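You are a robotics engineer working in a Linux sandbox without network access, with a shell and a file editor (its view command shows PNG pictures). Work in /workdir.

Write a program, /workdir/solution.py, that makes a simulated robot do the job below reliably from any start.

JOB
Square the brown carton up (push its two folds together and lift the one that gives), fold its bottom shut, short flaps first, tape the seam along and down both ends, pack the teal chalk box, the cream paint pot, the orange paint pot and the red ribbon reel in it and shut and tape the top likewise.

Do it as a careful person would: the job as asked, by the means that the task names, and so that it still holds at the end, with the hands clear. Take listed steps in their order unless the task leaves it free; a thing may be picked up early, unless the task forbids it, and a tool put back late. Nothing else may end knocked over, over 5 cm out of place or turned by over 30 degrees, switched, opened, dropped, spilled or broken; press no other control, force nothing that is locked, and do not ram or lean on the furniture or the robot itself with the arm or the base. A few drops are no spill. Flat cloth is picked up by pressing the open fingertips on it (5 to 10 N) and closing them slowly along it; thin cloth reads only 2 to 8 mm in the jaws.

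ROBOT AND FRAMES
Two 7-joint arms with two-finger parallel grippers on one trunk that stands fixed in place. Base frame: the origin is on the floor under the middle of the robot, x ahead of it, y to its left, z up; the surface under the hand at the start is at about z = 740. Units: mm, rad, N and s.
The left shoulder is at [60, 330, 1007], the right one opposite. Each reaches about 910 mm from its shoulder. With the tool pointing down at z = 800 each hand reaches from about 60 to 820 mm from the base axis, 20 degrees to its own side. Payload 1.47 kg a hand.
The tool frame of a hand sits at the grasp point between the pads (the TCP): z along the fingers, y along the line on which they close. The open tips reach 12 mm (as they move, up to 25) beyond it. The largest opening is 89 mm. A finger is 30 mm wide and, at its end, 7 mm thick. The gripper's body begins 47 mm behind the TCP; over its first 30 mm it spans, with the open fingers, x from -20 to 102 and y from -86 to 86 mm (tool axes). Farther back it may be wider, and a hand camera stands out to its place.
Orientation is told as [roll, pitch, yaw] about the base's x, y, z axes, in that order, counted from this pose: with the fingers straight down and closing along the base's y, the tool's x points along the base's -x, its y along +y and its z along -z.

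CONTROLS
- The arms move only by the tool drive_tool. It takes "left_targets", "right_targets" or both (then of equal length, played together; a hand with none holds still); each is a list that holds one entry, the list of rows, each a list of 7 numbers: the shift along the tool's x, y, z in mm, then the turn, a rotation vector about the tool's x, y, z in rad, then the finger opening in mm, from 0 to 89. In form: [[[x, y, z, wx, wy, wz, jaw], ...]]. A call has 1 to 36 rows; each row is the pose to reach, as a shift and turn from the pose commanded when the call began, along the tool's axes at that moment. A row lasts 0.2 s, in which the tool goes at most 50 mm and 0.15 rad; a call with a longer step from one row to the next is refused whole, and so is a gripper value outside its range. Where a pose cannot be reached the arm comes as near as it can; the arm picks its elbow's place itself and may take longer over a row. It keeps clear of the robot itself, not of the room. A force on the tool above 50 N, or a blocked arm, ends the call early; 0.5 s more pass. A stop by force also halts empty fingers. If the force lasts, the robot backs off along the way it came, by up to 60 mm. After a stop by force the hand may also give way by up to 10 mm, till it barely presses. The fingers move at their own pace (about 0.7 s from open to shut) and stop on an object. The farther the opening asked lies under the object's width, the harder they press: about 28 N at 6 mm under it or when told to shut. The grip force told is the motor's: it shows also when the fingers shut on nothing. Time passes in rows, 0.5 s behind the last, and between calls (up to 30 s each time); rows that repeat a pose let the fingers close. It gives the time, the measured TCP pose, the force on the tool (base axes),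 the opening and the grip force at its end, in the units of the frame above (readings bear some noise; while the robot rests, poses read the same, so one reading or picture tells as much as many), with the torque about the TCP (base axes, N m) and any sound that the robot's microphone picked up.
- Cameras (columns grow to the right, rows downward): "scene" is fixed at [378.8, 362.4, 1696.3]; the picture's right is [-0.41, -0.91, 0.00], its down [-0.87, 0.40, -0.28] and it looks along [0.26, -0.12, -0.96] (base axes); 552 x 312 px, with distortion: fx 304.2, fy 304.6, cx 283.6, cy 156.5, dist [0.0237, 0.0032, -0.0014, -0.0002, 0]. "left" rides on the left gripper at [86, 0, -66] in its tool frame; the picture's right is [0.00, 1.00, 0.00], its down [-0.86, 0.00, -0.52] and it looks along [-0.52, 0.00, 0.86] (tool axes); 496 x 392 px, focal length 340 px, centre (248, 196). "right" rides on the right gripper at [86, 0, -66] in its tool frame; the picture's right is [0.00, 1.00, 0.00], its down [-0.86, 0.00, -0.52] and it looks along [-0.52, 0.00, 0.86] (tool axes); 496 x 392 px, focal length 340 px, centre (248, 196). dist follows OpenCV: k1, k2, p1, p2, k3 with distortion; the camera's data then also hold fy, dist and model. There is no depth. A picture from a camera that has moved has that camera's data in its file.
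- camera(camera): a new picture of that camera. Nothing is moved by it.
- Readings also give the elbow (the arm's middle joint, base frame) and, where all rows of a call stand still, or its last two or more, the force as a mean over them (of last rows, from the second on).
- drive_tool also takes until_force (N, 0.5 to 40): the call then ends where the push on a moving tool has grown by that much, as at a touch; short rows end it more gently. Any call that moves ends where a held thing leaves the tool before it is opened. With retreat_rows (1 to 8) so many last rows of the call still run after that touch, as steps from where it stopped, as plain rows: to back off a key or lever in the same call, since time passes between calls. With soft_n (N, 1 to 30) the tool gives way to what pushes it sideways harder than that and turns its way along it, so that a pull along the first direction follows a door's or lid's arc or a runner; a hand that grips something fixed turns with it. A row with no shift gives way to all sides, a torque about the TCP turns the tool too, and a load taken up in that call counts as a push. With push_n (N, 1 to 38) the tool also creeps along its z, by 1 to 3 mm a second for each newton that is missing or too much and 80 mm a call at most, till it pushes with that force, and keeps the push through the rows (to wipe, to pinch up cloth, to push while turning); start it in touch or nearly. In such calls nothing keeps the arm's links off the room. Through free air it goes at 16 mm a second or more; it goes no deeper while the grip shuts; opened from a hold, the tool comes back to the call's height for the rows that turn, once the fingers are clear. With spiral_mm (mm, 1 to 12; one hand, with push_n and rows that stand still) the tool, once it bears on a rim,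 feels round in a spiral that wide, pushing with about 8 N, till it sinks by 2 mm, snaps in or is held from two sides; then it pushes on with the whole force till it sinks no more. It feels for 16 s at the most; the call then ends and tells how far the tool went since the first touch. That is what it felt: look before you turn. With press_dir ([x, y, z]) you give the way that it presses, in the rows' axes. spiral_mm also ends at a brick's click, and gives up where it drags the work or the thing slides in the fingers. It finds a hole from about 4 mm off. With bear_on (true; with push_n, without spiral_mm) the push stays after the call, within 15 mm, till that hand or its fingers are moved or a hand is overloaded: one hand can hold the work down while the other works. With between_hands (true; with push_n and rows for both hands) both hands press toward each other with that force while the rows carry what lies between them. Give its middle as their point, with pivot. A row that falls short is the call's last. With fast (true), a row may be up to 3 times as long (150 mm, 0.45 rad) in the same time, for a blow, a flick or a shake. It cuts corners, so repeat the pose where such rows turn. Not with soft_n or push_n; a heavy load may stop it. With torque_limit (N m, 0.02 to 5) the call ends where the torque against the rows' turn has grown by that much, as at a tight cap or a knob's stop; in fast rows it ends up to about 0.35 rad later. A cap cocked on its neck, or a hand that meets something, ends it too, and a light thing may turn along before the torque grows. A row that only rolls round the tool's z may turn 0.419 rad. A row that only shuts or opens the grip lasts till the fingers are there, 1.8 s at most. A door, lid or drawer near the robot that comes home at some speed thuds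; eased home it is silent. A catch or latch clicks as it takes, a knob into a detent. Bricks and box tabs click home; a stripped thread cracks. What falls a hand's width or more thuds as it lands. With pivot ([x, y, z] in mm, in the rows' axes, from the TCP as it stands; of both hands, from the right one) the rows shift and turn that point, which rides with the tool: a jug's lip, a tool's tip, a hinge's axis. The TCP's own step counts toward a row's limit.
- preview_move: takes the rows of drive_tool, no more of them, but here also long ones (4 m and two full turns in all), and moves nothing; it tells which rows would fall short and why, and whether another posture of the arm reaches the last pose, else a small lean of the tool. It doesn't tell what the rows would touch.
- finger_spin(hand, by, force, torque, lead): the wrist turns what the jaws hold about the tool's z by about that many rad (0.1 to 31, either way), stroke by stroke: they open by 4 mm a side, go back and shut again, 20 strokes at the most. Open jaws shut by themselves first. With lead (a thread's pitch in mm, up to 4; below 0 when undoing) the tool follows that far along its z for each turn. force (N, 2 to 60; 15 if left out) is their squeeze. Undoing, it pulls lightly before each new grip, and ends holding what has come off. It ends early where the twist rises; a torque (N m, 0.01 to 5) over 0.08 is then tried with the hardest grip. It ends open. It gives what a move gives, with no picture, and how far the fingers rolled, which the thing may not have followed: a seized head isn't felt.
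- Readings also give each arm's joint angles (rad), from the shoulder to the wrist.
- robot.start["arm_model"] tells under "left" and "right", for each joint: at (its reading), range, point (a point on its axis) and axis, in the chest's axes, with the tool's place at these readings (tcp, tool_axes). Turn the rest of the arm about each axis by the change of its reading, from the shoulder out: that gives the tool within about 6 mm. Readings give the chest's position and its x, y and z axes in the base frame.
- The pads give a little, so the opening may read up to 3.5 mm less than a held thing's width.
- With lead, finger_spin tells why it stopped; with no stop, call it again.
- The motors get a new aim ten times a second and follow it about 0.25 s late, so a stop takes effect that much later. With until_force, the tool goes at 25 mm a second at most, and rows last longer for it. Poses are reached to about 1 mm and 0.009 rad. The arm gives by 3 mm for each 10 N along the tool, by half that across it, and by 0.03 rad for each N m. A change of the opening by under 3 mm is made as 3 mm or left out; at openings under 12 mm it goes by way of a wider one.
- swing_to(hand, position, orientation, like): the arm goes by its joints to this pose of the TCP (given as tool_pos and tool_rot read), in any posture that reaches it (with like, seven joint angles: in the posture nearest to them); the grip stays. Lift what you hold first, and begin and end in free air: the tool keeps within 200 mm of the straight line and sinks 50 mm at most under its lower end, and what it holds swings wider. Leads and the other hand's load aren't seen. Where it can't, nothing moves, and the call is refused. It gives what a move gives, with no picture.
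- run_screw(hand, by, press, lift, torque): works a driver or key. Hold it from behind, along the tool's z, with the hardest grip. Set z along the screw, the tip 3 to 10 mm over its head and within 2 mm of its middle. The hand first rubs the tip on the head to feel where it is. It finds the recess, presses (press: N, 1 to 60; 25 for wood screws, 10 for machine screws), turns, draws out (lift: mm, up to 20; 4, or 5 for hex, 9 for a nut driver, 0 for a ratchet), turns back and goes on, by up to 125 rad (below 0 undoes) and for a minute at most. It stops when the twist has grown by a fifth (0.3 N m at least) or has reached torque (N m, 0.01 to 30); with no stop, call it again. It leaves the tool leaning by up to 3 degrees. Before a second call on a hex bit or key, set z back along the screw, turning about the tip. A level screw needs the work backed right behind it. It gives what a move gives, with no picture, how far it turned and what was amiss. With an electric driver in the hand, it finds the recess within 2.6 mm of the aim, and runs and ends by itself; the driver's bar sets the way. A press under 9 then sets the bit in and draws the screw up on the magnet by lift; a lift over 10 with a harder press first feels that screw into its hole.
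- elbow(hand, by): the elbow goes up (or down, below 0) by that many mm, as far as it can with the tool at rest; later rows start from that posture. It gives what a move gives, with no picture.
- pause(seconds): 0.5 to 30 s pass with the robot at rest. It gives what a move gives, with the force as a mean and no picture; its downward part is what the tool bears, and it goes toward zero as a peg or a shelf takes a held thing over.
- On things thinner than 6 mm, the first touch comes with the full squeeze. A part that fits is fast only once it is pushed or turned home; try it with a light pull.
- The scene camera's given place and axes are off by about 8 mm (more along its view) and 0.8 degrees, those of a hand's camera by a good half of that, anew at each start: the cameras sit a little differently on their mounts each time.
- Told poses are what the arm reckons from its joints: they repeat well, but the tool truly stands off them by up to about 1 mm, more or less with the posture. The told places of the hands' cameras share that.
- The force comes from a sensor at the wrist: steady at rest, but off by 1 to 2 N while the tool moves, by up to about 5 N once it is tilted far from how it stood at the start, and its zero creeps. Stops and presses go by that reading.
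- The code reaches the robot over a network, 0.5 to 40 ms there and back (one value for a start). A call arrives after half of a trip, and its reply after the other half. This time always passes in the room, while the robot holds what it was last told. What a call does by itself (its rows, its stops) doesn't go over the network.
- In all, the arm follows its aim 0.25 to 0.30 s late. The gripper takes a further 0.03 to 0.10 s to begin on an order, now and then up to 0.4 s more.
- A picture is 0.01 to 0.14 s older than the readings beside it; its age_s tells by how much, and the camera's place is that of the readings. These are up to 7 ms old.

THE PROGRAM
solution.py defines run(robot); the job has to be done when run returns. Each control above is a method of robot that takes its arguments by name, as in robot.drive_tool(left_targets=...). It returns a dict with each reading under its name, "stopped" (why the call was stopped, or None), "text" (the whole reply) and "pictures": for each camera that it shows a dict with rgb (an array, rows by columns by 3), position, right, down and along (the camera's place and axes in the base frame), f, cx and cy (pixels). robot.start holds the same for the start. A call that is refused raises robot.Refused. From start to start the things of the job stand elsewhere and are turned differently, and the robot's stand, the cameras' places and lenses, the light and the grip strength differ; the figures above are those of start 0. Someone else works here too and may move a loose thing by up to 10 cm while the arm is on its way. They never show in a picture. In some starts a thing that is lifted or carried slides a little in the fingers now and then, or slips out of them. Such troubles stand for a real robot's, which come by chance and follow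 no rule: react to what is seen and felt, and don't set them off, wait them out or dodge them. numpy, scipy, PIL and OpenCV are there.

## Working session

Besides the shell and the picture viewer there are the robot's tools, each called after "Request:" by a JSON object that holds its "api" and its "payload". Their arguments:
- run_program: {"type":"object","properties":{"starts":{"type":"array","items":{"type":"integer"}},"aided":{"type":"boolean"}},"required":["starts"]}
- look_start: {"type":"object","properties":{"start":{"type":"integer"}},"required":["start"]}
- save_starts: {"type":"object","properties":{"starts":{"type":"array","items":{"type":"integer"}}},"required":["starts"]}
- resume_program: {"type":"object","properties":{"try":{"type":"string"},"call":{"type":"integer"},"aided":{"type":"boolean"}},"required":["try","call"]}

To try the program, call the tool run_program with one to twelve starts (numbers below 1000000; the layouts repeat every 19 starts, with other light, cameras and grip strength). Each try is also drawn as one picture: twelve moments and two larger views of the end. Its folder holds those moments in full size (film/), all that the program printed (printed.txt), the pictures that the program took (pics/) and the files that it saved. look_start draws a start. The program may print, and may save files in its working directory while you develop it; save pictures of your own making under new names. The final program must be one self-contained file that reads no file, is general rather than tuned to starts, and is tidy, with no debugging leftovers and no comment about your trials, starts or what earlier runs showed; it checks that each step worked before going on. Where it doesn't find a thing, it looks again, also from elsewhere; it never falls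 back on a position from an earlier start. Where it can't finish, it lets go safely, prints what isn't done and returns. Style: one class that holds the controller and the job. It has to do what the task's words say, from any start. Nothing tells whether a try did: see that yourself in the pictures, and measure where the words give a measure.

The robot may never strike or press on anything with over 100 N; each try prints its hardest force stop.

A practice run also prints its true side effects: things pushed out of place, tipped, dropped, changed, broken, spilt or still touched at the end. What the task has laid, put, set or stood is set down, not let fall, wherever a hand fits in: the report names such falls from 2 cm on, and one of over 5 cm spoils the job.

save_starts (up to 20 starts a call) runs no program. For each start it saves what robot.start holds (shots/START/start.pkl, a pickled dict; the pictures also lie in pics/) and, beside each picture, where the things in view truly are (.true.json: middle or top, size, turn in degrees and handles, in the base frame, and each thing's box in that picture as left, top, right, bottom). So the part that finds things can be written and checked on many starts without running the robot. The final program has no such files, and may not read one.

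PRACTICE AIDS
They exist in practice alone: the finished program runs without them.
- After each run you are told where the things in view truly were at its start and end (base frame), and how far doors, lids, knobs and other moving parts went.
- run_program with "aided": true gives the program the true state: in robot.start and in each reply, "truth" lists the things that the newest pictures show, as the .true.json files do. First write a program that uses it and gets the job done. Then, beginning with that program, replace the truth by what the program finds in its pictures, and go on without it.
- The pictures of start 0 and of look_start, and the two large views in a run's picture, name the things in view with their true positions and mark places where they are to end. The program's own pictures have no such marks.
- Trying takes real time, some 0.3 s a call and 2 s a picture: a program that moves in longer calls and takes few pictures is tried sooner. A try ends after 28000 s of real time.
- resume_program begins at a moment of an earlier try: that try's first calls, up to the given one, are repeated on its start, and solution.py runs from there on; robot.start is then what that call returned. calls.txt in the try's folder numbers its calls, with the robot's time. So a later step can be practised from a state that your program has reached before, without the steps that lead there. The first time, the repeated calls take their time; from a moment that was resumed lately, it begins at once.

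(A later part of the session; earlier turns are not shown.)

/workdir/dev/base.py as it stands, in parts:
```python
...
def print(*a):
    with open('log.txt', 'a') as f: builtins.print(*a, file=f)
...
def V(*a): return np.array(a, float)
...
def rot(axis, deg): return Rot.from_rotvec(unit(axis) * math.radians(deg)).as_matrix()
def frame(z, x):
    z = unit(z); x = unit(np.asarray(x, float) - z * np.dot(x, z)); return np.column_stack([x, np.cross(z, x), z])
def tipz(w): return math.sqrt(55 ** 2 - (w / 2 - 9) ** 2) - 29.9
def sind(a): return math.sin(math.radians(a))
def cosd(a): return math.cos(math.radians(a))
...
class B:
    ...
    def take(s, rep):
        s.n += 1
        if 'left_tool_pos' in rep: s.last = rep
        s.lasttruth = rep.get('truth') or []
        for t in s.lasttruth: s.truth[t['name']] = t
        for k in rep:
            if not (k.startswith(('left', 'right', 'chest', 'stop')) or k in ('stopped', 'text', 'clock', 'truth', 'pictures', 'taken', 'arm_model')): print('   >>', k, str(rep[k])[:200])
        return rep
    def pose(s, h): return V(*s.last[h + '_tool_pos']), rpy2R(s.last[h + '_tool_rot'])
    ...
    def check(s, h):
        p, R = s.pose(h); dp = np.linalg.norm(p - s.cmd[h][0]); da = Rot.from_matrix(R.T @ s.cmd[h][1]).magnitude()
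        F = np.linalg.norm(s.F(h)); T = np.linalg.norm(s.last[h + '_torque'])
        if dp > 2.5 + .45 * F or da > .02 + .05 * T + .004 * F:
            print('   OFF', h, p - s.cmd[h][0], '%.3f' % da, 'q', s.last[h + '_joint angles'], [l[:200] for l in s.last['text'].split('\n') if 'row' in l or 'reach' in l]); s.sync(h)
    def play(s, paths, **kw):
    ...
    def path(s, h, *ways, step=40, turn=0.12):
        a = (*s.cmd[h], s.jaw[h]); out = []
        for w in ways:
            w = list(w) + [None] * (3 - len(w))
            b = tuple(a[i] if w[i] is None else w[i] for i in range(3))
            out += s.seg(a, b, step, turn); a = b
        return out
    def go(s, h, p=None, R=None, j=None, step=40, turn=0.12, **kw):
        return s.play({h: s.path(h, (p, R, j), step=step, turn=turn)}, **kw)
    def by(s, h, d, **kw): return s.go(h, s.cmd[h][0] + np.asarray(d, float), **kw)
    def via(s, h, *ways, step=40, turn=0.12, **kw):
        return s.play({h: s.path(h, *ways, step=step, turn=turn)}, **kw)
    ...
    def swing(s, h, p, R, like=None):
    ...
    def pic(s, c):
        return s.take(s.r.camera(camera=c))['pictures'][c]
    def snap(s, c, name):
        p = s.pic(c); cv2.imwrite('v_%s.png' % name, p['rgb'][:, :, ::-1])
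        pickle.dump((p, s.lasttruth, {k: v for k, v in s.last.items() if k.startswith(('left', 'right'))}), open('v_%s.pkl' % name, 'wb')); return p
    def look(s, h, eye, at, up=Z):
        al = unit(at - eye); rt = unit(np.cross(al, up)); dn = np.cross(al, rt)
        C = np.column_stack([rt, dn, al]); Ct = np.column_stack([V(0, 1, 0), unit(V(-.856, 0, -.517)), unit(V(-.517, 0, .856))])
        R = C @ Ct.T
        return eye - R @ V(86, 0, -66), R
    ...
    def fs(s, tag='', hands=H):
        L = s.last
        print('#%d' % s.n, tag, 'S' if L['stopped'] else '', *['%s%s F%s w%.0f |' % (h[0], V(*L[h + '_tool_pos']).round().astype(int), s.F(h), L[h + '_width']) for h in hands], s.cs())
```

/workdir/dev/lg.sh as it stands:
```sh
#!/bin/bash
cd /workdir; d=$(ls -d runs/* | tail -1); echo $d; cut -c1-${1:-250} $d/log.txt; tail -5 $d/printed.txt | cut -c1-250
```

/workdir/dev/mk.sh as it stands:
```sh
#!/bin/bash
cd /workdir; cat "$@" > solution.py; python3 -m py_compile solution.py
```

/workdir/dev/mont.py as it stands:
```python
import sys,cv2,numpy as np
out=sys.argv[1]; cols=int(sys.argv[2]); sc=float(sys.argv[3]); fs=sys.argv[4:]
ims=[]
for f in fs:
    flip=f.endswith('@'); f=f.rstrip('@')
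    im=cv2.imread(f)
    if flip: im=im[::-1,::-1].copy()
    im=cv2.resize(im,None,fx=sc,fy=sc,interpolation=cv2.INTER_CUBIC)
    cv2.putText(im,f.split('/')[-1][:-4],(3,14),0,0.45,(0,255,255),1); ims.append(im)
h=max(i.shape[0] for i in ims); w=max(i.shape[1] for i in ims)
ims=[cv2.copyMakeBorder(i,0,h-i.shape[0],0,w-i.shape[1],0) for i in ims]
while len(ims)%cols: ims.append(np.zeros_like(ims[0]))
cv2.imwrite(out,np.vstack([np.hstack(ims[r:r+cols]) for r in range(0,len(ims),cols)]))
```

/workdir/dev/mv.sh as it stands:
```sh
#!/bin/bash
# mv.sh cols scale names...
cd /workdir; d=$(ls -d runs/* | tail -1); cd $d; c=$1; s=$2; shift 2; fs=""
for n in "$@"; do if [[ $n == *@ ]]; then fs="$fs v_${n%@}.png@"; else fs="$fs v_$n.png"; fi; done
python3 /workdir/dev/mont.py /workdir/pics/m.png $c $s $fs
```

```bash
cd /workdir && dev/lg.sh; dev/mv.sh 2 1.6 f1@ f2@
```

```text
runs/005_start16
#12 down  l[486 276 766] F[0.1 0.2 0. ] w0 | r[ 485 -126  766] F[ 0.2 -0.2  0. ] w0 | C[485 150 742] y-90 t0 lW=2
#14 push S l[485 265 766] F[-0.2  1.2  0.5] w0 | r[ 485 -123  766] F[-0.1 -0.6 -0.1] w0 | C[485 149 742] y-90 t0 lW=2
   OFF left [-0.4  7.1  0.7] 0.012 q [-1.824, -0.611, 2.011, 2.332, 0.871, 0.73, 2.691] []
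#15 more  l[485 264 766] F[-0.4  9.8  1.6] w0 | r[ 485 -123  766] F[ -0.7 -10.    3. ] w0 | C[485 149 742] y-90 t0 lW=2
   OFF right [  0.8 -14.1  -0.4] 0.021 q [0.239, 0.374, 0.213, 2.213, -0.166, 0.583, -2.55] []
#16 more  l[485 264 767] F[-1.3 19.7  3.4] w0 | r[ 486 -123  765] F[ -2.5 -21.6   6.1] w0 | C[485 149 742] y-90 t0 lW=2
#17 lift  l[485 264 767] F[-0.6 19.7  1.8] w0 | r[ 486 -123  766] F[ -0.1 -19.1  -0.1] w0 | C[485 149 742] y-90 t0 lW=2
#18 lift  l[485 264 767] F[-0.5 19.8  1.8] w0 | r[ 486 -123  769] F[ -0.4 -20.1  -0.1] w0 | C[485 149 743] y-90 t0 lW=2
#19 lift  l[485 264 767] F[-0.5 19.4  1.5] w0 | r[ 486 -123  772] F[ -0.3 -18.2   0. ] w0 | C[485 149 744] y-90 t1 lW=2
#20 lift  l[485 264 767] F[-0.5 19.5  1.7] w0 | r[ 486 -123  775] F[ -0.2 -18.2   0.3] w0 | C[485 149 744] y-90 t1 lW=2
   OFF right [-0.7 13.3 -0.3] 0.020 q [0.197, 0.356, 0.227, 2.248, -0.154, 0.553, -2.595] []
   OFF left [-0.1 -6.3 -0.6] 0.011 q [-1.85, -0.607, 2.007, 2.339, 0.883, 0.731, 2.644] []
#30 down  l[487 282 766] F[-0.1  0.7  0.1] w0 | r[ 487 -123  767] F[ 0.1 -0.3 -0.1] w0 | C[486 149 742] y-90 t0 lW=2 rW=2
#32 push S l[487 272 766] F[-0.3  0.4  0.4] w0 | r[ 486 -120  766] F[-0.1 -0.6  0.1] w0 | C[486 150 742] y-90 t0 lW=2 rW=2
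   OFF left [ 0.4  8.  -0.2] 0.011 q [-2.058, -0.515, 2.107, 2.325, 1.044, 0.826, 2.417] []
#33 more  l[487 271 766] F[-0.7  9.3  1.7] w0 | r[ 487 -120  766] F[ -0.6 -10.7   3. ] w0 | C[486 150 742] y-90 t0 lW=2 rW=2
   OFF right [  1.4 -13.2  -0.9] 0.021 q [0.293, 0.429, 0.225, 2.103, -0.382, 0.757, -2.325] []
#34 more  l[487 270 768] F[-1.6 18.9  3.6] w0 | r[ 488 -120  766] F[ -1.9 -19.7   5.2] w0 | C[487 150 743] y-90 t1 lW=2 rW=2
#35 lift  l[487 270 767] F[ 0.  18.6  0.9] w0 | r[ 488 -120  766] F[  0.  -18.4   1.3] w0 | C[487 150 742] y-90 t0 lW=2 rW=2
#36 lift  l[487 270 766] F[-0.4 18.7 -0.5] w0 | r[ 488 -120  769] F[  0.2 -18.2  -0.2] w0 | C[486 150 742] y-90 t0 lW=2 rW=2
#37 lift  l[487 270 766] F[-0.5 18.3 -0.7] w0 | r[ 488 -120  772] F[  0.4 -18.   -0.1] w0 | C[486 150 743] y-90 t1 lW=2 rW=2
#38 lift  l[487 270 766] F[-0.4 18.9 -0.9] w0 | r[ 487 -120  775] F[  0.3 -18.4  -0.2] w0 | C[486 150 744] y-90 t1 lW=2 rW=2
   OFF right [-0.7 13.2  0.4] 0.021 q [0.257, 0.405, 0.232, 2.147, -0.379, 0.719, -2.36] []
   OFF left [-0.1 -6.2 -0.2] 0.010 q [-2.084, -0.525, 2.096, 2.321, 1.052, 0.848, 2.374] []
#48 down  l[486 271 766] F[-0.1  0.4  0.1] w0 | r[ 486 -133  766] F[ 0.1 -0.1  0. ] w0 | C[486 150 742] y-90 t0 lW=2
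#50 push S l[485 261 767] F[-0.2  1.   0.5] w0 | r[ 486 -122  767] F[ 0.1 -0.3  0.3] w0 | C[486 149 742] y-90 t0 lW=2
   OFF left [-1.5  8.7  0.6] 0.013 q [-1.667, -0.801, 1.918, 2.297, 0.852, 0.796, 2.806] []
#51 more  l[484 260 767] F[-0.5 10.2  1.3] w0 | r[ 487 -122  766] F[ -0.2 -10.9   2.3] w0 | C[486 149 742] y-90 t0 lW=2
   OFF right [  1.8 -13.2  -0.3] 0.015 q [-0.258, 0.415, 0.63, 2.311, -0.007, 0.407, -2.805] []
#52 more  l[484 260 767] F[-0.7 21.   1.3] w0 | r[ 488 -122  766] F[ -0.7 -20.7   3. ] w0 | C[486 149 742] y-89 t0 lW=2
#53 lift  l[484 260 766] F[ 0.  20.9  0.4] w0 | r[ 488 -122  767] F[  0.3 -20.   -0.2] w0 | C[486 149 742] y-89 t0 lW=2
#54 lift  l[484 260 766] F[-0.2 20.8  0.3] w0 | r[ 487 -122  770] F[  0.4 -19.9   0. ] w0 | C[485 149 743] y-90 t1 lW=2
#55 lift  l[484 260 766] F[-0.3 20.4  0.4] w0 | r[ 488 -122  774] F[  0.2 -19.9   0. ] w0 | C[486 149 744] y-89 t1 lW=2
#56 lift  l[484 260 767] F[ 0.  20.7  0.6] w0 | r[ 488 -121  777] F[  0.2 -19.9  -0.2] w0 | C[486 149 745] y-89 t2 lW=2
   OFF right [-2.3 12.9 -0.6] 0.022 q [-0.368, 0.424, 0.703, 2.337, -0.035, 0.396, -2.833] []
   OFF left [ 1.4 -6.2 -0.4] 0.013 q [-1.693, -0.792, 1.918, 2.307, 0.864, 0.784, 2.759] []
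```

View /workdir/pics/m.png

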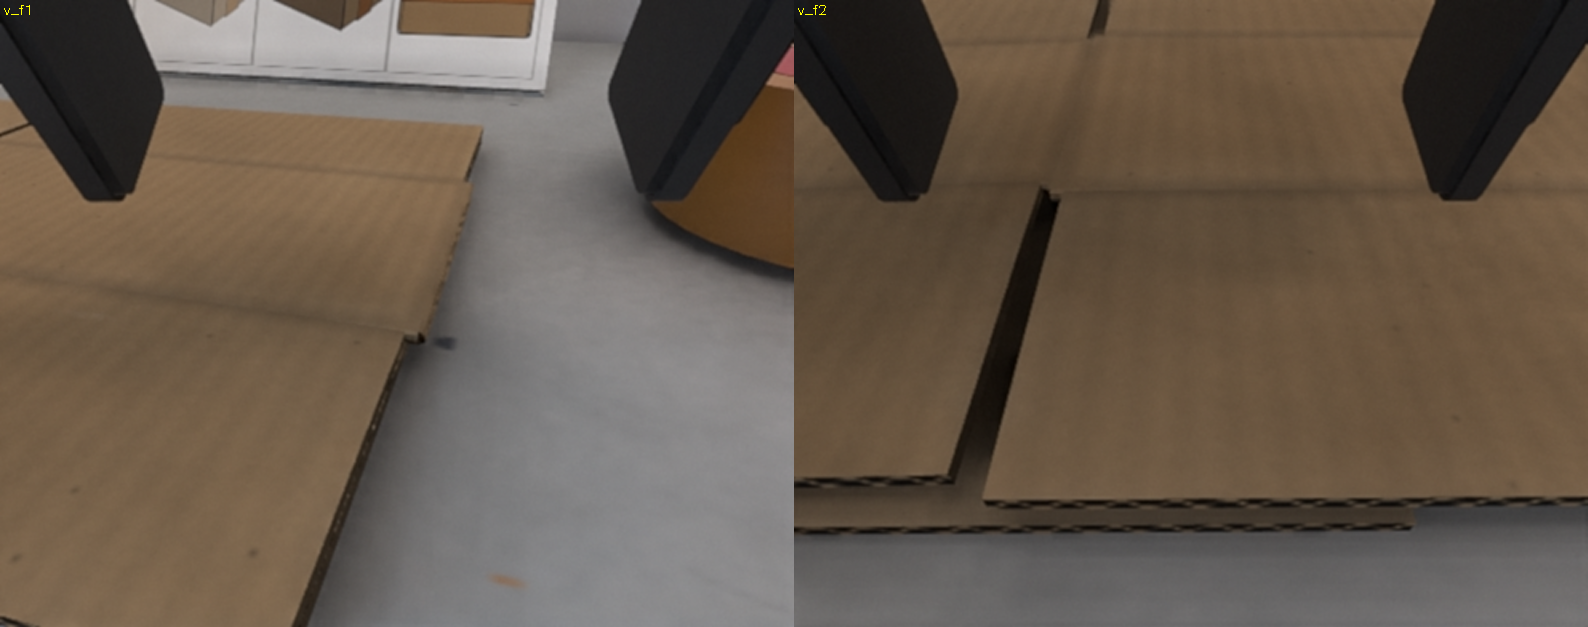

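```bash
cd /workdir && sed -i 's/if dp > 2.5 + .45 \* F or/if dp > 2.5 + .9 * F or/' dev/base.py && cat > dev/e2.py <<'EOF'
def run(robot):
    b = B(robot)
    Rd = frame(-Z, -X)
    both=lambda d,step=2: b.play({'right': b.path('right',(b.cmd['right'][0]+V(0,d,0),),step=step), 'left': b.path('left',(b.cmd['left'][0]+V(0,-d,0),),step=step)})
    for al,ar in [(10,10)]:
        c = V(*b.truth['brown carton']['centre']); c[2]=740
        Rl = rot(X,-al)@Rd; Rr = rot(X,ar)@Rd
        w=89
        offr = Rr@V(0,-w/2,tipz(w)); offl = Rl@V(0,w/2,tipz(w))
        fr = c+V(0,-260,0); fl = c+V(0,110,0)
        b.play({'right': b.path('right',(fr+V(0,-8,100)-offr,Rr,w),(fr+V(0,-8,12)-offr,)), 'left': b.path('left',(fl+V(0,8,200)-offl,Rl,w),(fl+V(0,8,12)-offl,))})
        b.by('right', V(0,0,-20), step=3, until_force=3); b.by('left', V(0,0,-20), step=3, until_force=3)
        b.by('right', V(0,0,1.5)); b.by('left', V(0,0,1.5)); b.fs('down')
        b.by('left', V(0,-8,0), step=3); b.by('right', V(0,25,0), step=2, until_force=4); b.fs('push')
        for k in range(3):
            both(9); b.fs('more')
        for h in ('right','left'):
            for k in range(2):
                b.by(h, V(0,0,5), step=1); b.fs('lift')
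            b.by(h, V(0,0,-10), step=2)
        both(-35,4)
        b.play({h: b.path(h,(b.cmd[h][0]+V(0,0,80),)) for h in H}); b.pic('scene')
    # pin the ledge
    c = V(*b.truth['brown carton']['centre']); c[2]=740
    fr = c+V(0,-260,0)
    Rl = rot(Y,-20)@frame(-Z, Y)
    tip = Rl@V(0,0,24.4)
    P = c+V(-124+0,0,0)
    b.swing('left', P+V(0,0,100)-tip, Rl); b.go('left', P+V(0,0,15)-tip, j=0)
    b.by('left', V(0,0,-20), step=3, until_force=3); b.fs('ledge'); b.by('left', V(0,0,-3), step=3); b.fs('ledge')
    p,R = b.look('right', P+V(-30,-170,80), P, up=-Z)
    b.go('right', p+V(0,0,60), R); b.snap('right','pin')
    Rr = rot(X,35)@Rd; w=60; offr = Rr@V(0,-w/2,tipz(w))
    fr = fr+V(-30,0,0)
    b.via('right',(fr+V(0,-8,100)-offr,Rr,w),(fr+V(0,-8,12)-offr,))
    b.by('right', V(0,0,-20), step=3, until_force=3); b.by('right', V(0,0,1)); b.fs('down')
    b.by('right', V(0,25,0), step=2, until_force=3); b.fs('push')
    p0=b.cmd['right'][0]
    for th in [4,7,10,20,30,45,60,75,90]:
        b.go('right', p0+V(0,150*(1-cosd(th))+2,150*sind(th)-150*sind(2)), step=4); b.fs(th)
        if th in (20,90): b.snap('right','r%d'%th); b.snap('scene','s%d'%th)
        if th==20 and b.truth['brown carton left wall']['now']<5: return
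    b.by('right', V(0,-30,30), step=5); b.fs()
    b.by('right', V(0,-60,60), step=5); b.snap('scene','end'); b.fs()
    for k in range(2):
        b.take(robot.pause(seconds=10)); b.fs()
EOF
dev/mk.sh dev/base.py dev/e2.py
```

```text
(no output)
```

Request:
{"api": "run_program", "payload": {"starts": [16], "aided": true}}

```text
start 16: the program ran to its end; ended at 53 s after 35 calls; force stops 0; side effects: none; picture: runs/006_start16/film.png
truly, at the start (base frame, mm): brown carton middle [485.0, 150.0, 742.0], turned -90.0 degrees; teal chalk box middle [566.0, 488.0, 752.0], turned -26.0 degrees; brown carton inside top [443.0, 150.0, 818.0], turned -90.0 degrees; cream paint pot middle [349.0, 390.0, 767.0], turned -175.0 degrees; orange paint pot middle [674.0, 435.0, 767.0], turned -33.0 degrees; red ribbon reel middle [712.0, 340.0, 755.0], turned -7.0 degrees; brown carton back wall middle [485.0, 0.0, 751.0], turned to 178.0 degrees (shut 90.0, open 0.0); brown carton back bottom flap middle [399.0, 0.0, 751.0], turned to 0.0 degrees (shut 90.0, open 0.0); brown carton front bottom flap middle [399.0, 150.0, 742.0], turned to 0.0 degrees (shut 90.0, open 0.0); brown carton left wall middle [485.0, 185.0, 748.0], turned to 2.0 degrees (shut 90.0, open 0.0); brown carton left bottom flap middle [403.0, 185.0, 748.0], turned to 0.0 degrees (shut 90.0, open 0.0); brown carton back top flap middle [571.0, 0.0, 751.0], turned to 0.0 degrees (shut 90.0, open 0.0); brown carton front top flap middle [571.0, 150.0, 742.0], turned to 0.0 degrees (shut 90.0, open 0.0); brown carton left top flap middle [567.0, 185.0, 748.0], turned to 0.0 degrees (shut 90.0, open 0.0); carton leaflet middle [824.0, 75.0, 873.0], turned -90.0 degrees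; red tape gun middle [519.0, -246.0, 769.0], turned 10.0 degrees
truly, at the end (base frame, mm): brown carton middle [488.0, 171.0, 742.0], turned -91.0 degrees; teal chalk box middle [566.0, 488.0, 752.0], turned -26.0 degrees; brown carton inside top [446.0, 172.0, 819.0], turned -91.0 degrees; cream paint pot middle [349.0, 390.0, 767.0], turned -175.0 degrees; orange paint pot middle [674.0, 435.0, 767.0], turned -33.0 degrees; red ribbon reel middle [712.0, 340.0, 755.0], turned -7.0 degrees; brown carton front bottom flap middle [402.0, 172.0, 742.0], turned to -0.0 degrees (shut 90.0, open 0.0); brown carton left bottom flap middle [406.0, 207.0, 748.0], turned to 0.4 degrees (shut 90.0, open 0.0); brown carton right wall middle [486.0, -14.0, 744.0], turned to 2.0 degrees (shut 90.0, open 0.0); brown carton right bottom flap middle [403.0, -13.0, 744.0], turned to -0.0 degrees (shut 90.0, open 0.0); brown carton back wall middle [486.0, 21.0, 751.0], turned to 178.0 degrees (shut 90.0, open 0.0); brown carton back bottom flap middle [400.0, 22.0, 751.0], turned to 0.0 degrees (shut 90.0, open 0.0); brown carton left wall middle [488.0, 206.0, 748.0], turned to 2.0 degrees (shut 90.0, open 0.0); brown carton back top flap middle [573.0, 20.0, 751.0], turned to 0.0 degrees (shut 90.0, open 0.0); red tape gun middle [519.0, -246.0, 769.0], turned 10.0 degrees; brown carton front top flap middle [574.0, 170.0, 742.0], turned to 0.1 degrees (shut 90.0, open 0.0)
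truly, parts that move: brown carton back wall turns from 90 (shut) to 0 (open) degrees: 178 at the start, 178 to 178 on the way, 178 at the end; brown carton back bottom flap turns from 90 (shut) to 0 (open) degrees: 0 at the start, 0 to 0 on the way, 0 at the end; brown carton front bottom flap turns from 90 (shut) to 0 (open) degrees: 0 at the start, 0 to 0 on the way, -0 at the end; brown carton left wall turns from 90 (shut) to 0 (open) degrees: 2 at the start, 2 to 2 on the way, 2 at the end; brown carton left bottom flap turns from 90 (shut) to 0 (open) degrees: 0 at the start, 0 to 0.4 on the way, 0.4 at the end; brown carton back top flap turns from 90 (shut) to 0 (open) degrees: 0 at the start, 0 to 0 on the way, 0 at the end; brown carton front top flap turns from 90 (shut) to 0 (open) degrees: 0 at the start, 0 to 0.1 on the way, 0.1 at the end; brown carton left top flap turns from 90 (shut) to 0 (open) degrees: 0 at the start, 0 to 0 on the way, 0 at the end
```

```bash
cd /workdir && dev/lg.sh; dev/mv.sh 3 1.1 pin@ r20 s20
```

```text
runs/006_start16
#5 down  l[485 227 762] F[ 0.  -0.2  0.1] w89 | r[485 -76 762] F[ 0.  -0.1  0.1] w89 | C[485 150 742] y-90 t0 lW=2
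#7 push S l[485 220 762] F[-0.7  0.9  0.5] w89 | r[485 -65 762] F[ 0.  -0.5 -0.1] w89 | C[485 153 742] y-90 t0 lW=2
#8 more  l[485 219 762] F[-0.4 12.7  0.9] w89 | r[486 -64 761] F[ -0.7 -12.7   1.5] w89 | C[485 152 742] y-90 t0 lW=2
#9 more  l[486 219 763] F[-0.4 24.8  0.6] w89 | r[487 -64 760] F[ -1.7 -24.5   2.8] w89 | C[486 152 742] y-90 t0 lW=2
#10 more  l[486 218 762] F[-0.5 36.7  0.6] w89 | r[488 -64 759] F[ -1.6 -37.1   5.1] w89 | C[486 152 742] y-90 t0 lW=2
#11 lift  l[486 218 762] F[-0.1 36.6  0. ] w89 | r[488 -64 761] F[  0.2 -36.8  -0.4] w89 | C[486 152 743] y-90 t0 lW=2
#12 lift  l[486 218 762] F[-0.4 37.  -0.4] w89 | r[488 -64 766] F[  0.2 -37.    0.1] w89 | C[486 152 744] y-90 t1 lW=2
#14 lift  l[486 218 767] F[-0.4 36.7 -0.3] w89 | r[488 -64 759] F[ -2.  -37.6   5.1] w89 | C[486 152 746] y-90 t1 lW=2
#15 lift  l[486 218 771] F[ 0.3 37.5 -0.9] w89 | r[488 -64 759] F[ -3.1 -38.4   5.8] w89 | C[486 152 749] y-90 t2 lW=2
#22 ledge S l[353 152 773] F[-0.4  0.1  0.8] w0 | r[484 -72 842] F[0.  0.3 0.1] w89 | C[485 152 742] y-90 t0 lW=2
#23 ledge  l[352 152 769] F[ 0.2 -0.1  0.4] w0 | r[484 -72 842] F[0.  0.4 0. ] w89 | C[486 152 742] y-90 t0 lW=2
#28 down  l[353 152 770] F[-0.2  0.6  0.5] w0 | r[ 455 -103  779] F[0.2 0.3 0.4] w60 | C[487 152 742] y-90 t0 lW=2
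#29 push  l[353 152 770] F[-0.1  0.3  0.5] w0 | r[456 -78 778] F[0.  0.2 0.3] w60 | C[488 168 742] y-91 t0 lW=2
#30 4  l[353 152 770] F[-0.2  0.2  0.5] w0 | r[454 -76 784] F[0.2 0.1 0.2] w60 | C[488 170 742] y-91 t0 lW=2
#31 7  l[353 152 770] F[-0.2  0.5  0.4] w0 | r[455 -75 792] F[0.3 0.2 0.2] w60 | C[488 171 742] y-91 t0 lW=2
#32 10  l[353 152 770] F[-0.1  0.3  0.7] w0 | r[455 -74 800] F[0.1 0.2 0. ] w60 | C[488 171 742] y-91 t0 lW=2
#33 20  l[353 152 770] F[0.  0.4 0.1] w0 | r[455 -67 825] F[0.2 0.5 0.2] w60 | C[488 171 742] y-91 t0 lW=2
```

View /workdir/pics/m.png

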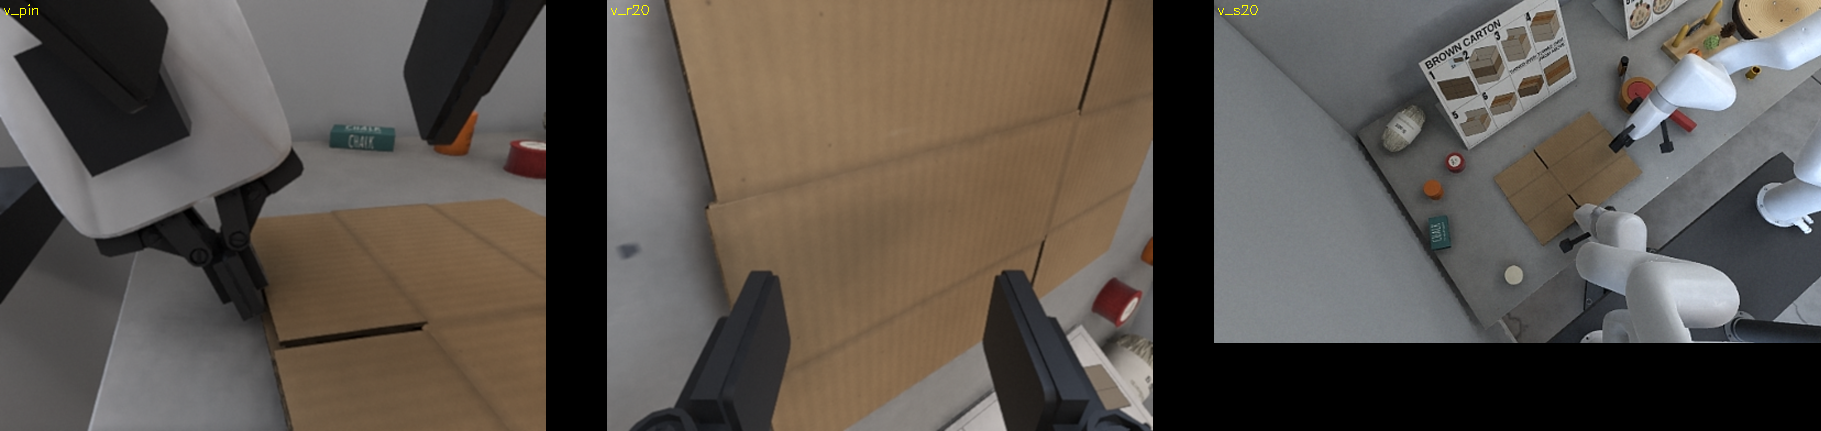

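```bash
cd /workdir && cat > dev/e2.py <<'EOF'
def run(robot):
    b = B(robot)
    Rd = frame(-Z, -X)
    both=lambda d,step=2: b.play({'right': b.path('right',(b.cmd['right'][0]+V(0,d,0),),step=step), 'left': b.path('left',(b.cmd['left'][0]+V(0,-d,0),),step=step)})
    lw=lambda: b.truth['brown carton left wall']['now']
    def lift(p0,t0=2):
        for th in [4,7,10,20,30,45,60,75,90]:
            b.go('right', p0+V(0,150*(1-cosd(th))+2,150*sind(th)-150*sind(2)), step=4); b.fs(th)
            if th in (20,): b.snap('right','r%d'%th); b.snap('scene','s%d'%th)
            if th==10 and lw()<4: return False
            if th==20: return True
    for hl,hr in [(1.5,8.5),(2,7.3)]:
        c = V(*b.truth['brown carton']['centre']); c[2]=740
        Rl = rot(X,-20)@Rd; Rr = rot(X,20)@Rd
        w=60
        offr = Rr@V(0,-w/2,tipz(w)); offl = Rl@V(0,w/2,tipz(w))
        fr = c+V(0,-260,0); fl = c+V(0,110,0)
        b.play({'right': b.path('right',(fr+V(0,-8,100)-offr,Rr,w),(fr+V(0,-8,12)-offr,)), 'left': b.path('left',(fl+V(0,8,200)-offl,Rl,w),(fl+V(0,8,12)-offl,))})
        b.by('right', V(0,0,-20), step=2, until_force=3); b.by('left', V(0,0,-20), step=2, until_force=3)
        print(b.pose('left')[0]+offl, b.pose('right')[0]+offr)
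        b.by('right', V(0,0,hr)); b.by('left', V(0,0,hl)); b.fs('down')
        print(b.pose('left')[0]+offl, b.pose('right')[0]+offr)
        b.by('left', V(0,-8,0), step=3); b.by('right', V(0,25,0), step=2, until_force=4); b.fs('push')
        for k in range(3):
            both(7); b.fs('more')
        for k in range(2):
            b.by('right', V(0,0,4), step=1); b.fs('lift')
        if lw()>3: return
        b.by('right', V(0,0,-8), step=2)
        both(-30,4)
        b.play({h: b.path(h,(b.cmd[h][0]+V(0,0,80),)) for h in H}); b.pic('scene')
    # pin the ledge
    c = V(*b.truth['brown carton']['centre']); c[2]=740
    fr = c+V(0,-260,0)
    Rl = rot(Y,4)@frame(-Z, -X)
    tip = Rl@V(-15,0,24.4)
    P = c+V(-124,-10,0)
    b.go('left', P+V(-8,0,100)-tip, Rl,0); b.go('left', P+V(-8,0,12)-tip)
    b.by('left', V(0,0,-20), step=3, until_force=3); b.fs('table'); b.by('left', V(0,0,5.5)); b.by('left', V(16,0,0), step=3);  b.fs('slid')
    b.by('left', V(0,0,-10), step=1, until_force=3); b.fs('ledge'); b.by('left', V(0,0,-4), step=2); b.fs('ledge')
    p,R = b.look('right', P+V(-30,-170,80), P, up=-Z)
    b.go('right', p+V(0,0,60), R); b.snap('right','pin')
    c = V(*b.truth['brown carton']['centre']); c[2]=740
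    Rr = rot(X,35)@Rd; w=60; offr = Rr@V(0,-w/2,tipz(w))
    fr = c+V(-30,-260,0)
    b.via('right',(fr+V(0,-8,100)-offr,Rr,w),(fr+V(0,-8,12)-offr,))
    b.by('right', V(0,0,-20), step=3, until_force=3); b.by('right', V(0,0,1)); b.fs('down')
    b.by('right', V(0,16,0), step=2, until_force=3); b.fs('push')
    lift(b.cmd['right'][0])
EOF
dev/mk.sh dev/base.py dev/e2.py
```

```text
(no output)
```

Request:
{"api": "run_program", "payload": {"starts": [16], "aided": true}}

```text
start 16: the program ran to its end; ended at 22 s after 12 calls; force stops 0; side effects: kit carton is still touched; kit carton back is still touched; kit carton left is still touched; picture: runs/007_start16/film.png
truly, at the start (base frame, mm): brown carton middle [485.0, 150.0, 742.0], turned -90.0 degrees; teal chalk box middle [566.0, 488.0, 752.0], turned -26.0 degrees; brown carton inside top [443.0, 150.0, 818.0], turned -90.0 degrees; cream paint pot middle [349.0, 390.0, 767.0], turned -175.0 degrees; orange paint pot middle [674.0, 435.0, 767.0], turned -33.0 degrees; red ribbon reel middle [712.0, 340.0, 755.0], turned -7.0 degrees; brown carton back wall middle [485.0, 0.0, 751.0], turned to 178.0 degrees (shut 90.0, open 0.0); brown carton back bottom flap middle [399.0, 0.0, 751.0], turned to 0.0 degrees (shut 90.0, open 0.0); brown carton front bottom flap middle [399.0, 150.0, 742.0], turned to 0.0 degrees (shut 90.0, open 0.0); brown carton left wall middle [485.0, 185.0, 748.0], turned to 2.0 degrees (shut 90.0, open 0.0); brown carton left bottom flap middle [403.0, 185.0, 748.0], turned to 0.0 degrees (shut 90.0, open 0.0); brown carton back top flap middle [571.0, 0.0, 751.0], turned to 0.0 degrees (shut 90.0, open 0.0); brown carton front top flap middle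 [571.0, 150.0, 742.0], turned to 0.0 degrees (shut 90.0, open 0.0); brown carton left top flap middle [567.0, 185.0, 748.0], turned to 0.0 degrees (shut 90.0, open 0.0); carton leaflet middle [824.0, 75.0, 873.0], turned -90.0 degrees; red tape gun middle [519.0, -246.0, 769.0], turned 10.0 degrees
truly, at the end (base frame, mm): brown carton middle [488.0, 153.0, 742.0], turned -90.0 degrees; teal chalk box middle [566.0, 488.0, 752.0], turned -26.0 degrees; brown carton inside top [446.0, 153.0, 819.0], turned -90.0 degrees; cream paint pot middle [349.0, 390.0, 767.0], turned -175.0 degrees; orange paint pot middle [674.0, 435.0, 767.0], turned -33.0 degrees; red ribbon reel middle [712.0, 340.0, 755.0], turned -7.0 degrees; brown carton left wall middle [488.0, 189.0, 753.0], turned to 5.2 degrees (shut 90.0, open 0.0); brown carton back wall middle [488.0, 4.0, 759.0], turned to 174.8 degrees (shut 90.0, open 0.0); brown carton left bottom flap middle [406.0, 189.0, 753.0], turned to 0.0 degrees (shut 90.0, open 0.0); brown carton left top flap middle [571.0, 189.0, 753.0], turned to 0.0 degrees (shut 90.0, open 0.0); brown carton back top flap middle [575.0, 4.0, 759.0], turned to 0.0 degrees (shut 90.0, open 0.0); brown carton front bottom flap middle [402.0, 153.0, 743.0], turned to 0.0 degrees (shut 90.0, open 0.0); brown carton back bottom flap middle [402.0, 4.0, 759.0], turned to 0.0 degrees (shut 90.0, open 0.0); brown carton front top flap middle [574.0, 154.0, 742.0], turned to 0.0 degrees (shut 90.0, open 0.0); red tape gun middle [519.0, -246.0, 769.0], turned 10.0 degrees; carton leaflet middle [824.0, 75.0, 873.0], turned -90.0 degrees
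truly, parts that move: brown carton back wall turns from 90 (shut) to 0 (open) degrees: 178 at the start, 174.8 to 178 on the way, 174.8 at the end; brown carton back bottom flap turns from 90 (shut) to 0 (open) degrees: 0 at the start, 0 to 0 on the way, 0 at the end; brown carton front bottom flap turns from 90 (shut) to 0 (open) degrees: 0 at the start, 0 to 0 on the way, 0 at the end; brown carton left wall turns from 90 (shut) to 0 (open) degrees: 2 at the start, 2 to 5.2 on the way, 5.2 at the end; brown carton left bottom flap turns from 90 (shut) to 0 (open) degrees: 0 at the start, 0 to 0 on the way, 0 at the end; brown carton back top flap turns from 90 (shut) to 0 (open) degrees: 0 at the start, 0 to 0 on the way, 0 at the end; brown carton front top flap turns from 90 (shut) to 0 (open) degrees: 0 at the start, 0 to 0 on the way, 0 at the end; brown carton left top flap turns from 90 (shut) to 0 (open) degrees: 0 at the start, 0 to 0 on the way, 0 at the end
```

```bash
cd /workdir && dev/lg.sh
```

```text
runs/007_start16
[485.3 269.6 742.1] [ 485.3 -117.8  741.9]
#5 down  l[486 247 773] F[0.3 0.  0.1] w60 | r[485 -97 780] F[ 0.2 -0.1  0. ] w60 | C[485 150 742] y-90 t0 lW=2
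[485.5 268.  743. ] [ 485.3 -117.7  750.1]
#7 push S l[486 242 773] F[0.3 1.6 0.3] w60 | r[486 -84 780] F[ 0.2 -1.1 -0.2] w60 | C[486 154 742] y-90 t0 lW=2
#8 more  l[487 240 773] F[-0.3 10.8 -0.2] w62 | r[487 -82 780] F[ -0.2 -10.    0.6] w62 | C[486 154 742] y-90 t0 lW=2
#9 more  l[487 239 774] F[-0.2 18.5 -0.7] w64 | r[488 -81 779] F[  0.2 -18.5   0. ] w64 | C[487 154 742] y-90 t0 lW=2.1
#10 more  l[488 237 774] F[-0.5 27.1 -0.6] w65 | r[489 -80 778] F[  0.2 -27.3   0.1] w65 | C[488 154 743] y-90 t0 lW=2
#11 lift  l[488 237 774] F[-0.5 27.3 -0.7] w65 | r[489 -80 783] F[  0.4 -27.3   0.5] w65 | C[488 154 743] y-90 t0 lW=3.7
#12 lift  l[488 237 774] F[-0.3 27.  -1.1] w65 | r[489 -80 786] F[ -0.3 -26.7   1. ] w65 | C[488 153 742] y-90 t0 lW=5.2
```

```bash
cd /workdir && cat > dev/e2.py <<'EOF'
def run(robot):
    b = B(robot)
    Rd = frame(-Z, -X)
    both=lambda d,step=2: b.play({'right': b.path('right',(b.cmd['right'][0]+V(0,d,0),),step=step), 'left': b.path('left',(b.cmd['left'][0]+V(0,-d,0),),step=step)})
    lw=lambda: b.truth['brown carton left wall']['now']
    hl,hr=1.5,8.5
    c = V(*b.truth['brown carton']['centre']); c[2]=740
    Rl = rot(X,-20)@Rd; Rr = rot(X,20)@Rd
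    w=60
    offr = Rr@V(0,-w/2,tipz(w)); offl = Rl@V(0,w/2,tipz(w))
    fr = c+V(0,-260,0); fl = c+V(0,110,0)
    b.play({'right': b.path('right',(fr+V(0,-8,100)-offr,Rr,w),(fr+V(0,-8,12)-offr,)), 'left': b.path('left',(fl+V(0,8,200)-offl,Rl,w),(fl+V(0,8,12)-offl,))})
    b.by('right', V(0,0,-20), step=2, until_force=3); b.by('left', V(0,0,-20), step=2, until_force=3)
    b.by('right', V(0,0,hr)); b.by('left', V(0,0,hl)); b.fs('down')
    b.by('left', V(0,-8,0), step=3); b.by('right', V(0,25,0), step=2, until_force=4); b.fs('push')
    pr=b.cmd['right'][0]; pl=b.cmd['left'][0]
    both(21)
    b.by('right', V(0,0,12), step=2); b.fs('lift')
    def arc(th,pre): return pr+V(0,150*(1-cosd(th))+pre,150*(sind(th)-sind(2)))
    b.play({'right': b.path('right',(arc(10,4),),step=2), 'left': b.path('left',(pl+V(0,-4,0),),step=2)}); b.fs(10)
    b.go('right',arc(15,2),step=4); b.fs(15)
    # left hand: shut the fingers, stand upright behind the fold
    b.go('right',arc(20,2),step=4); b.fs(20); b.snap('scene','a')
    b.via('left',(pl+V(0,15,0),),(pl+V(0,15,40),),step=5); b.fs('left off')
    b.take(robot.pause(seconds=3)); b.fs()
    b.go('left', fl+V(0,25,70), rot(X,-35)@Rd, 0); b.go('left', fl+V(0,25,28),step=8); b.fs(); b.go('left',fl+V(0,18,28),step=4); b.fs(); b.snap('scene','b')
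    for th in [30,45,60,75,90]:
        b.go('right',arc(th,2),step=5); b.fs(th)
    b.snap('scene','c'); b.snap('right','cr')
    b.by('right', V(0,-30,10), step=5); b.fs()
    b.by('right', V(0,-60,60), step=5); b.snap('scene','end'); b.fs()
    for k in range(2):
        b.take(robot.pause(seconds=10)); b.fs()
EOF
dev/mk.sh dev/base.py dev/e2.py
```

```text
(no output)
```

Request:
{"api": "run_program", "payload": {"starts": [16], "aided": true}}

```text
start 16: the program ran to its end; ended at 70 s after 31 calls; force stops 0; side effects: kit carton left is still touched; picture: runs/008_start16/film.png
truly, at the start (base frame, mm): brown carton middle [485.0, 150.0, 742.0], turned -90.0 degrees; teal chalk box middle [566.0, 488.0, 752.0], turned -26.0 degrees; brown carton inside top [443.0, 150.0, 818.0], turned -90.0 degrees; cream paint pot middle [349.0, 390.0, 767.0], turned -175.0 degrees; orange paint pot middle [674.0, 435.0, 767.0], turned -33.0 degrees; red ribbon reel middle [712.0, 340.0, 755.0], turned -7.0 degrees; brown carton back wall middle [485.0, 0.0, 751.0], turned to 178.0 degrees (shut 90.0, open 0.0); brown carton back bottom flap middle [399.0, 0.0, 751.0], turned to 0.0 degrees (shut 90.0, open 0.0); brown carton front bottom flap middle [399.0, 150.0, 742.0], turned to 0.0 degrees (shut 90.0, open 0.0); brown carton left wall middle [485.0, 185.0, 748.0], turned to 2.0 degrees (shut 90.0, open 0.0); brown carton left bottom flap middle [403.0, 185.0, 748.0], turned to 0.0 degrees (shut 90.0, open 0.0); brown carton back top flap middle [571.0, 0.0, 751.0], turned to 0.0 degrees (shut 90.0, open 0.0); brown carton front top flap middle [571.0, 150.0, 742.0], turned to 0.0 degrees (shut 90.0, open 0.0); brown carton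 left top flap middle [567.0, 185.0, 748.0], turned to 0.0 degrees (shut 90.0, open 0.0); carton leaflet middle [824.0, 75.0, 873.0], turned -90.0 degrees; red tape gun middle [519.0, -246.0, 769.0], turned 10.0 degrees
truly, at the end (base frame, mm): brown carton middle [485.0, 159.0, 742.0], turned -90.0 degrees; teal chalk box middle [566.0, 488.0, 752.0], turned -26.0 degrees; brown carton inside top [443.0, 159.0, 818.0], turned -90.0 degrees; cream paint pot middle [349.0, 390.0, 767.0], turned -175.0 degrees; orange paint pot middle [674.0, 435.0, 767.0], turned -33.0 degrees; red ribbon reel middle [712.0, 340.0, 755.0], turned -7.0 degrees; brown carton left wall middle [485.0, 194.0, 748.0], turned to 2.0 degrees (shut 90.0, open 0.0); brown carton left bottom flap middle [403.0, 194.0, 748.0], turned to 0.1 degrees (shut 90.0, open 0.0); brown carton left top flap middle [568.0, 193.0, 748.0], turned to 0.1 degrees (shut 90.0, open 0.0); brown carton front bottom flap middle [399.0, 159.0, 742.0], turned to 0.0 degrees (shut 90.0, open 0.0); brown carton front top flap middle [572.0, 158.0, 742.0], turned to 0.0 degrees (shut 90.0, open 0.0); brown carton back wall middle [485.0, 9.0, 751.0], turned to 178.0 degrees (shut 90.0, open 0.0); brown carton back top flap middle [571.0, 8.0, 751.0], turned to 0.1 degrees (shut 90.0, open 0.0); brown carton back bottom flap middle [399.0, 9.0, 751.0], turned to 0.1 degrees (shut 90.0, open 0.0); red tape gun middle [519.0, -246.0, 769.0], turned 10.0 degrees; carton leaflet middle [824.0, 75.0, 873.0], turned -90.0 degrees
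truly, parts that move: brown carton back wall turns from 90 (shut) to 0 (open) degrees: 178 at the start, 171 to 178 on the way, 178 at the end; brown carton back bottom flap turns from 90 (shut) to 0 (open) degrees: 0 at the start, 0 to 0.1 on the way, 0.1 at the end; brown carton front bottom flap turns from 90 (shut) to 0 (open) degrees: 0 at the start, 0 to 0 on the way, 0 at the end; brown carton left wall turns from 90 (shut) to 0 (open) degrees: 2 at the start, 2 to 9 on the way, 2 at the end; brown carton left bottom flap turns from 90 (shut) to 0 (open) degrees: 0 at the start, 0 to 0.1 on the way, 0.1 at the end; brown carton back top flap turns from 90 (shut) to 0 (open) degrees: 0 at the start, 0 to 0.1 on the way, 0.1 at the end; brown carton front top flap turns from 90 (shut) to 0 (open) degrees: 0 at the start, 0 to 0 on the way, 0 at the end; brown carton left top flap turns from 90 (shut) to 0 (open) degrees: 0 at the start, 0 to 0.1 on the way, 0.1 at the end
```

```bash
cd /workdir && dev/lg.sh; dev/mv.sh 3 1.1 a b c cr end
```

```text
runs/008_start16
#5 down  l[485 248 773] F[-0.2  0.1  0.1] w60 | r[485 -97 780] F[ 0.   0.1 -0.1] w60 | C[485 150 742] y-90 t0 lW=2
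#7 push S l[485 242 774] F[-0.7  1.3 -0.4] w60 | r[486 -84 780] F[ 0.1 -0.5  0.4] w60 | C[486 154 742] y-90 t0 lW=2
#9 lift  l[487 237 774] F[-0.4 26.5 -1. ] w65 | r[489 -80 790] F[  0.  -26.    1.7] w65 | C[488 153 743] y-90 t0 lW=6.6
#10 10  l[485 241 774] F[ 0.2  6.5 -0.8] w61 | r[485 -81 801] F[ 0.3 -6.3  0.1] w61 | C[486 154 743] y-90 t0 lW=9
#11 15  l[485 241 774] F[ 0.1  6.4 -0.8] w61 | r[485 -80 814] F[ 0.2 -6.4  0.2] w61 | C[486 154 747] y-90 t2 lW=9
#12 20  l[485 242 774] F[-0.1  7.3 -1.5] w62 | r[486 -77 826] F[ 0.4 -7.3  0.5] w62 | C[486 155 750] y-90 t4 lW=9
#14 left off  l[485 257 814] F[-0.3  0.5  0.1] w60 | r[485 -73 826] F[0.  0.1 0.1] w60 | C[485 161 742] y-90 t0 lW=2
#15   l[485 256 813] F[0.  0.1 0.2] w60 | r[485 -73 826] F[0.  0.1 0.2] w60 | C[485 161 742] y-90 t0 lW=2
#17   l[486 287 768] F[-0.1  0.2  0.2] w0 | r[485 -73 826] F[-0.1  0.1  0.1] w60 | C[485 161 742] y-90 t0 lW=2
#18   l[485 280 768] F[0.4 0.9 0.9] w0 | r[485 -73 826] F[-0.1  0.1  0. ] w60 | C[485 159 742] y-90 t0 lW=2
#20 30  l[485 280 768] F[-0.2  0.5  1.3] w0 | r[485 -62 851] F[ 0.  -0.2  0.1] w60 | C[485 159 742] y-90 t0 lW=2
#21 45  l[485 280 768] F[-0.1  0.3  1. ] w0 | r[485 -38 881] F[0.2 0.2 0. ] w60 | C[485 159 742] y-90 t0 lW=2
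#22 60  l[485 280 768] F[0.1 0.4 0.8] w0 | r[485  -7 906] F[-0.1  0.1  0.2] w60 | C[485 159 742] y-90 t0 lW=2
#23 75  l[485 280 768] F[-0.2  0.4  1.1] w0 | r[485  29 920] F[0.  0.2 0. ] w60 | C[485 159 742] y-90 t0 lW=2
#24 90  l[485 280 768] F[-0.1  0.3  1. ] w0 | r[485  68 925] F[0.1 0.2 0.2] w60 | C[485 159 742] y-90 t0 lW=2
#27   l[485 280 768] F[0.  0.3 0.7] w0 | r[485  38 936] F[0.1 0.2 0.3] w60 | C[485 159 742] y-90 t0 lW=2
#29   l[485 280 768] F[-0.1  0.4  0.8] w0 | r[485 -22 996] F[ 0.1 -0.1 -0.1] w60 | C[485 159 742] y-90 t0 lW=2
#30   l[485 280 768] F[0.2 0.3 1.1] w0 | r[485 -22 995] F[0. 0. 0.] w60 | C[485 159 742] y-90 t0 lW=2
#31   l[485 280 768] F[0.3 0.4 1.2] w0 | r[485 -22 995] F[0.1 0.  0. ] w60 | C[485 159 742] y-90 t0 lW=2
```

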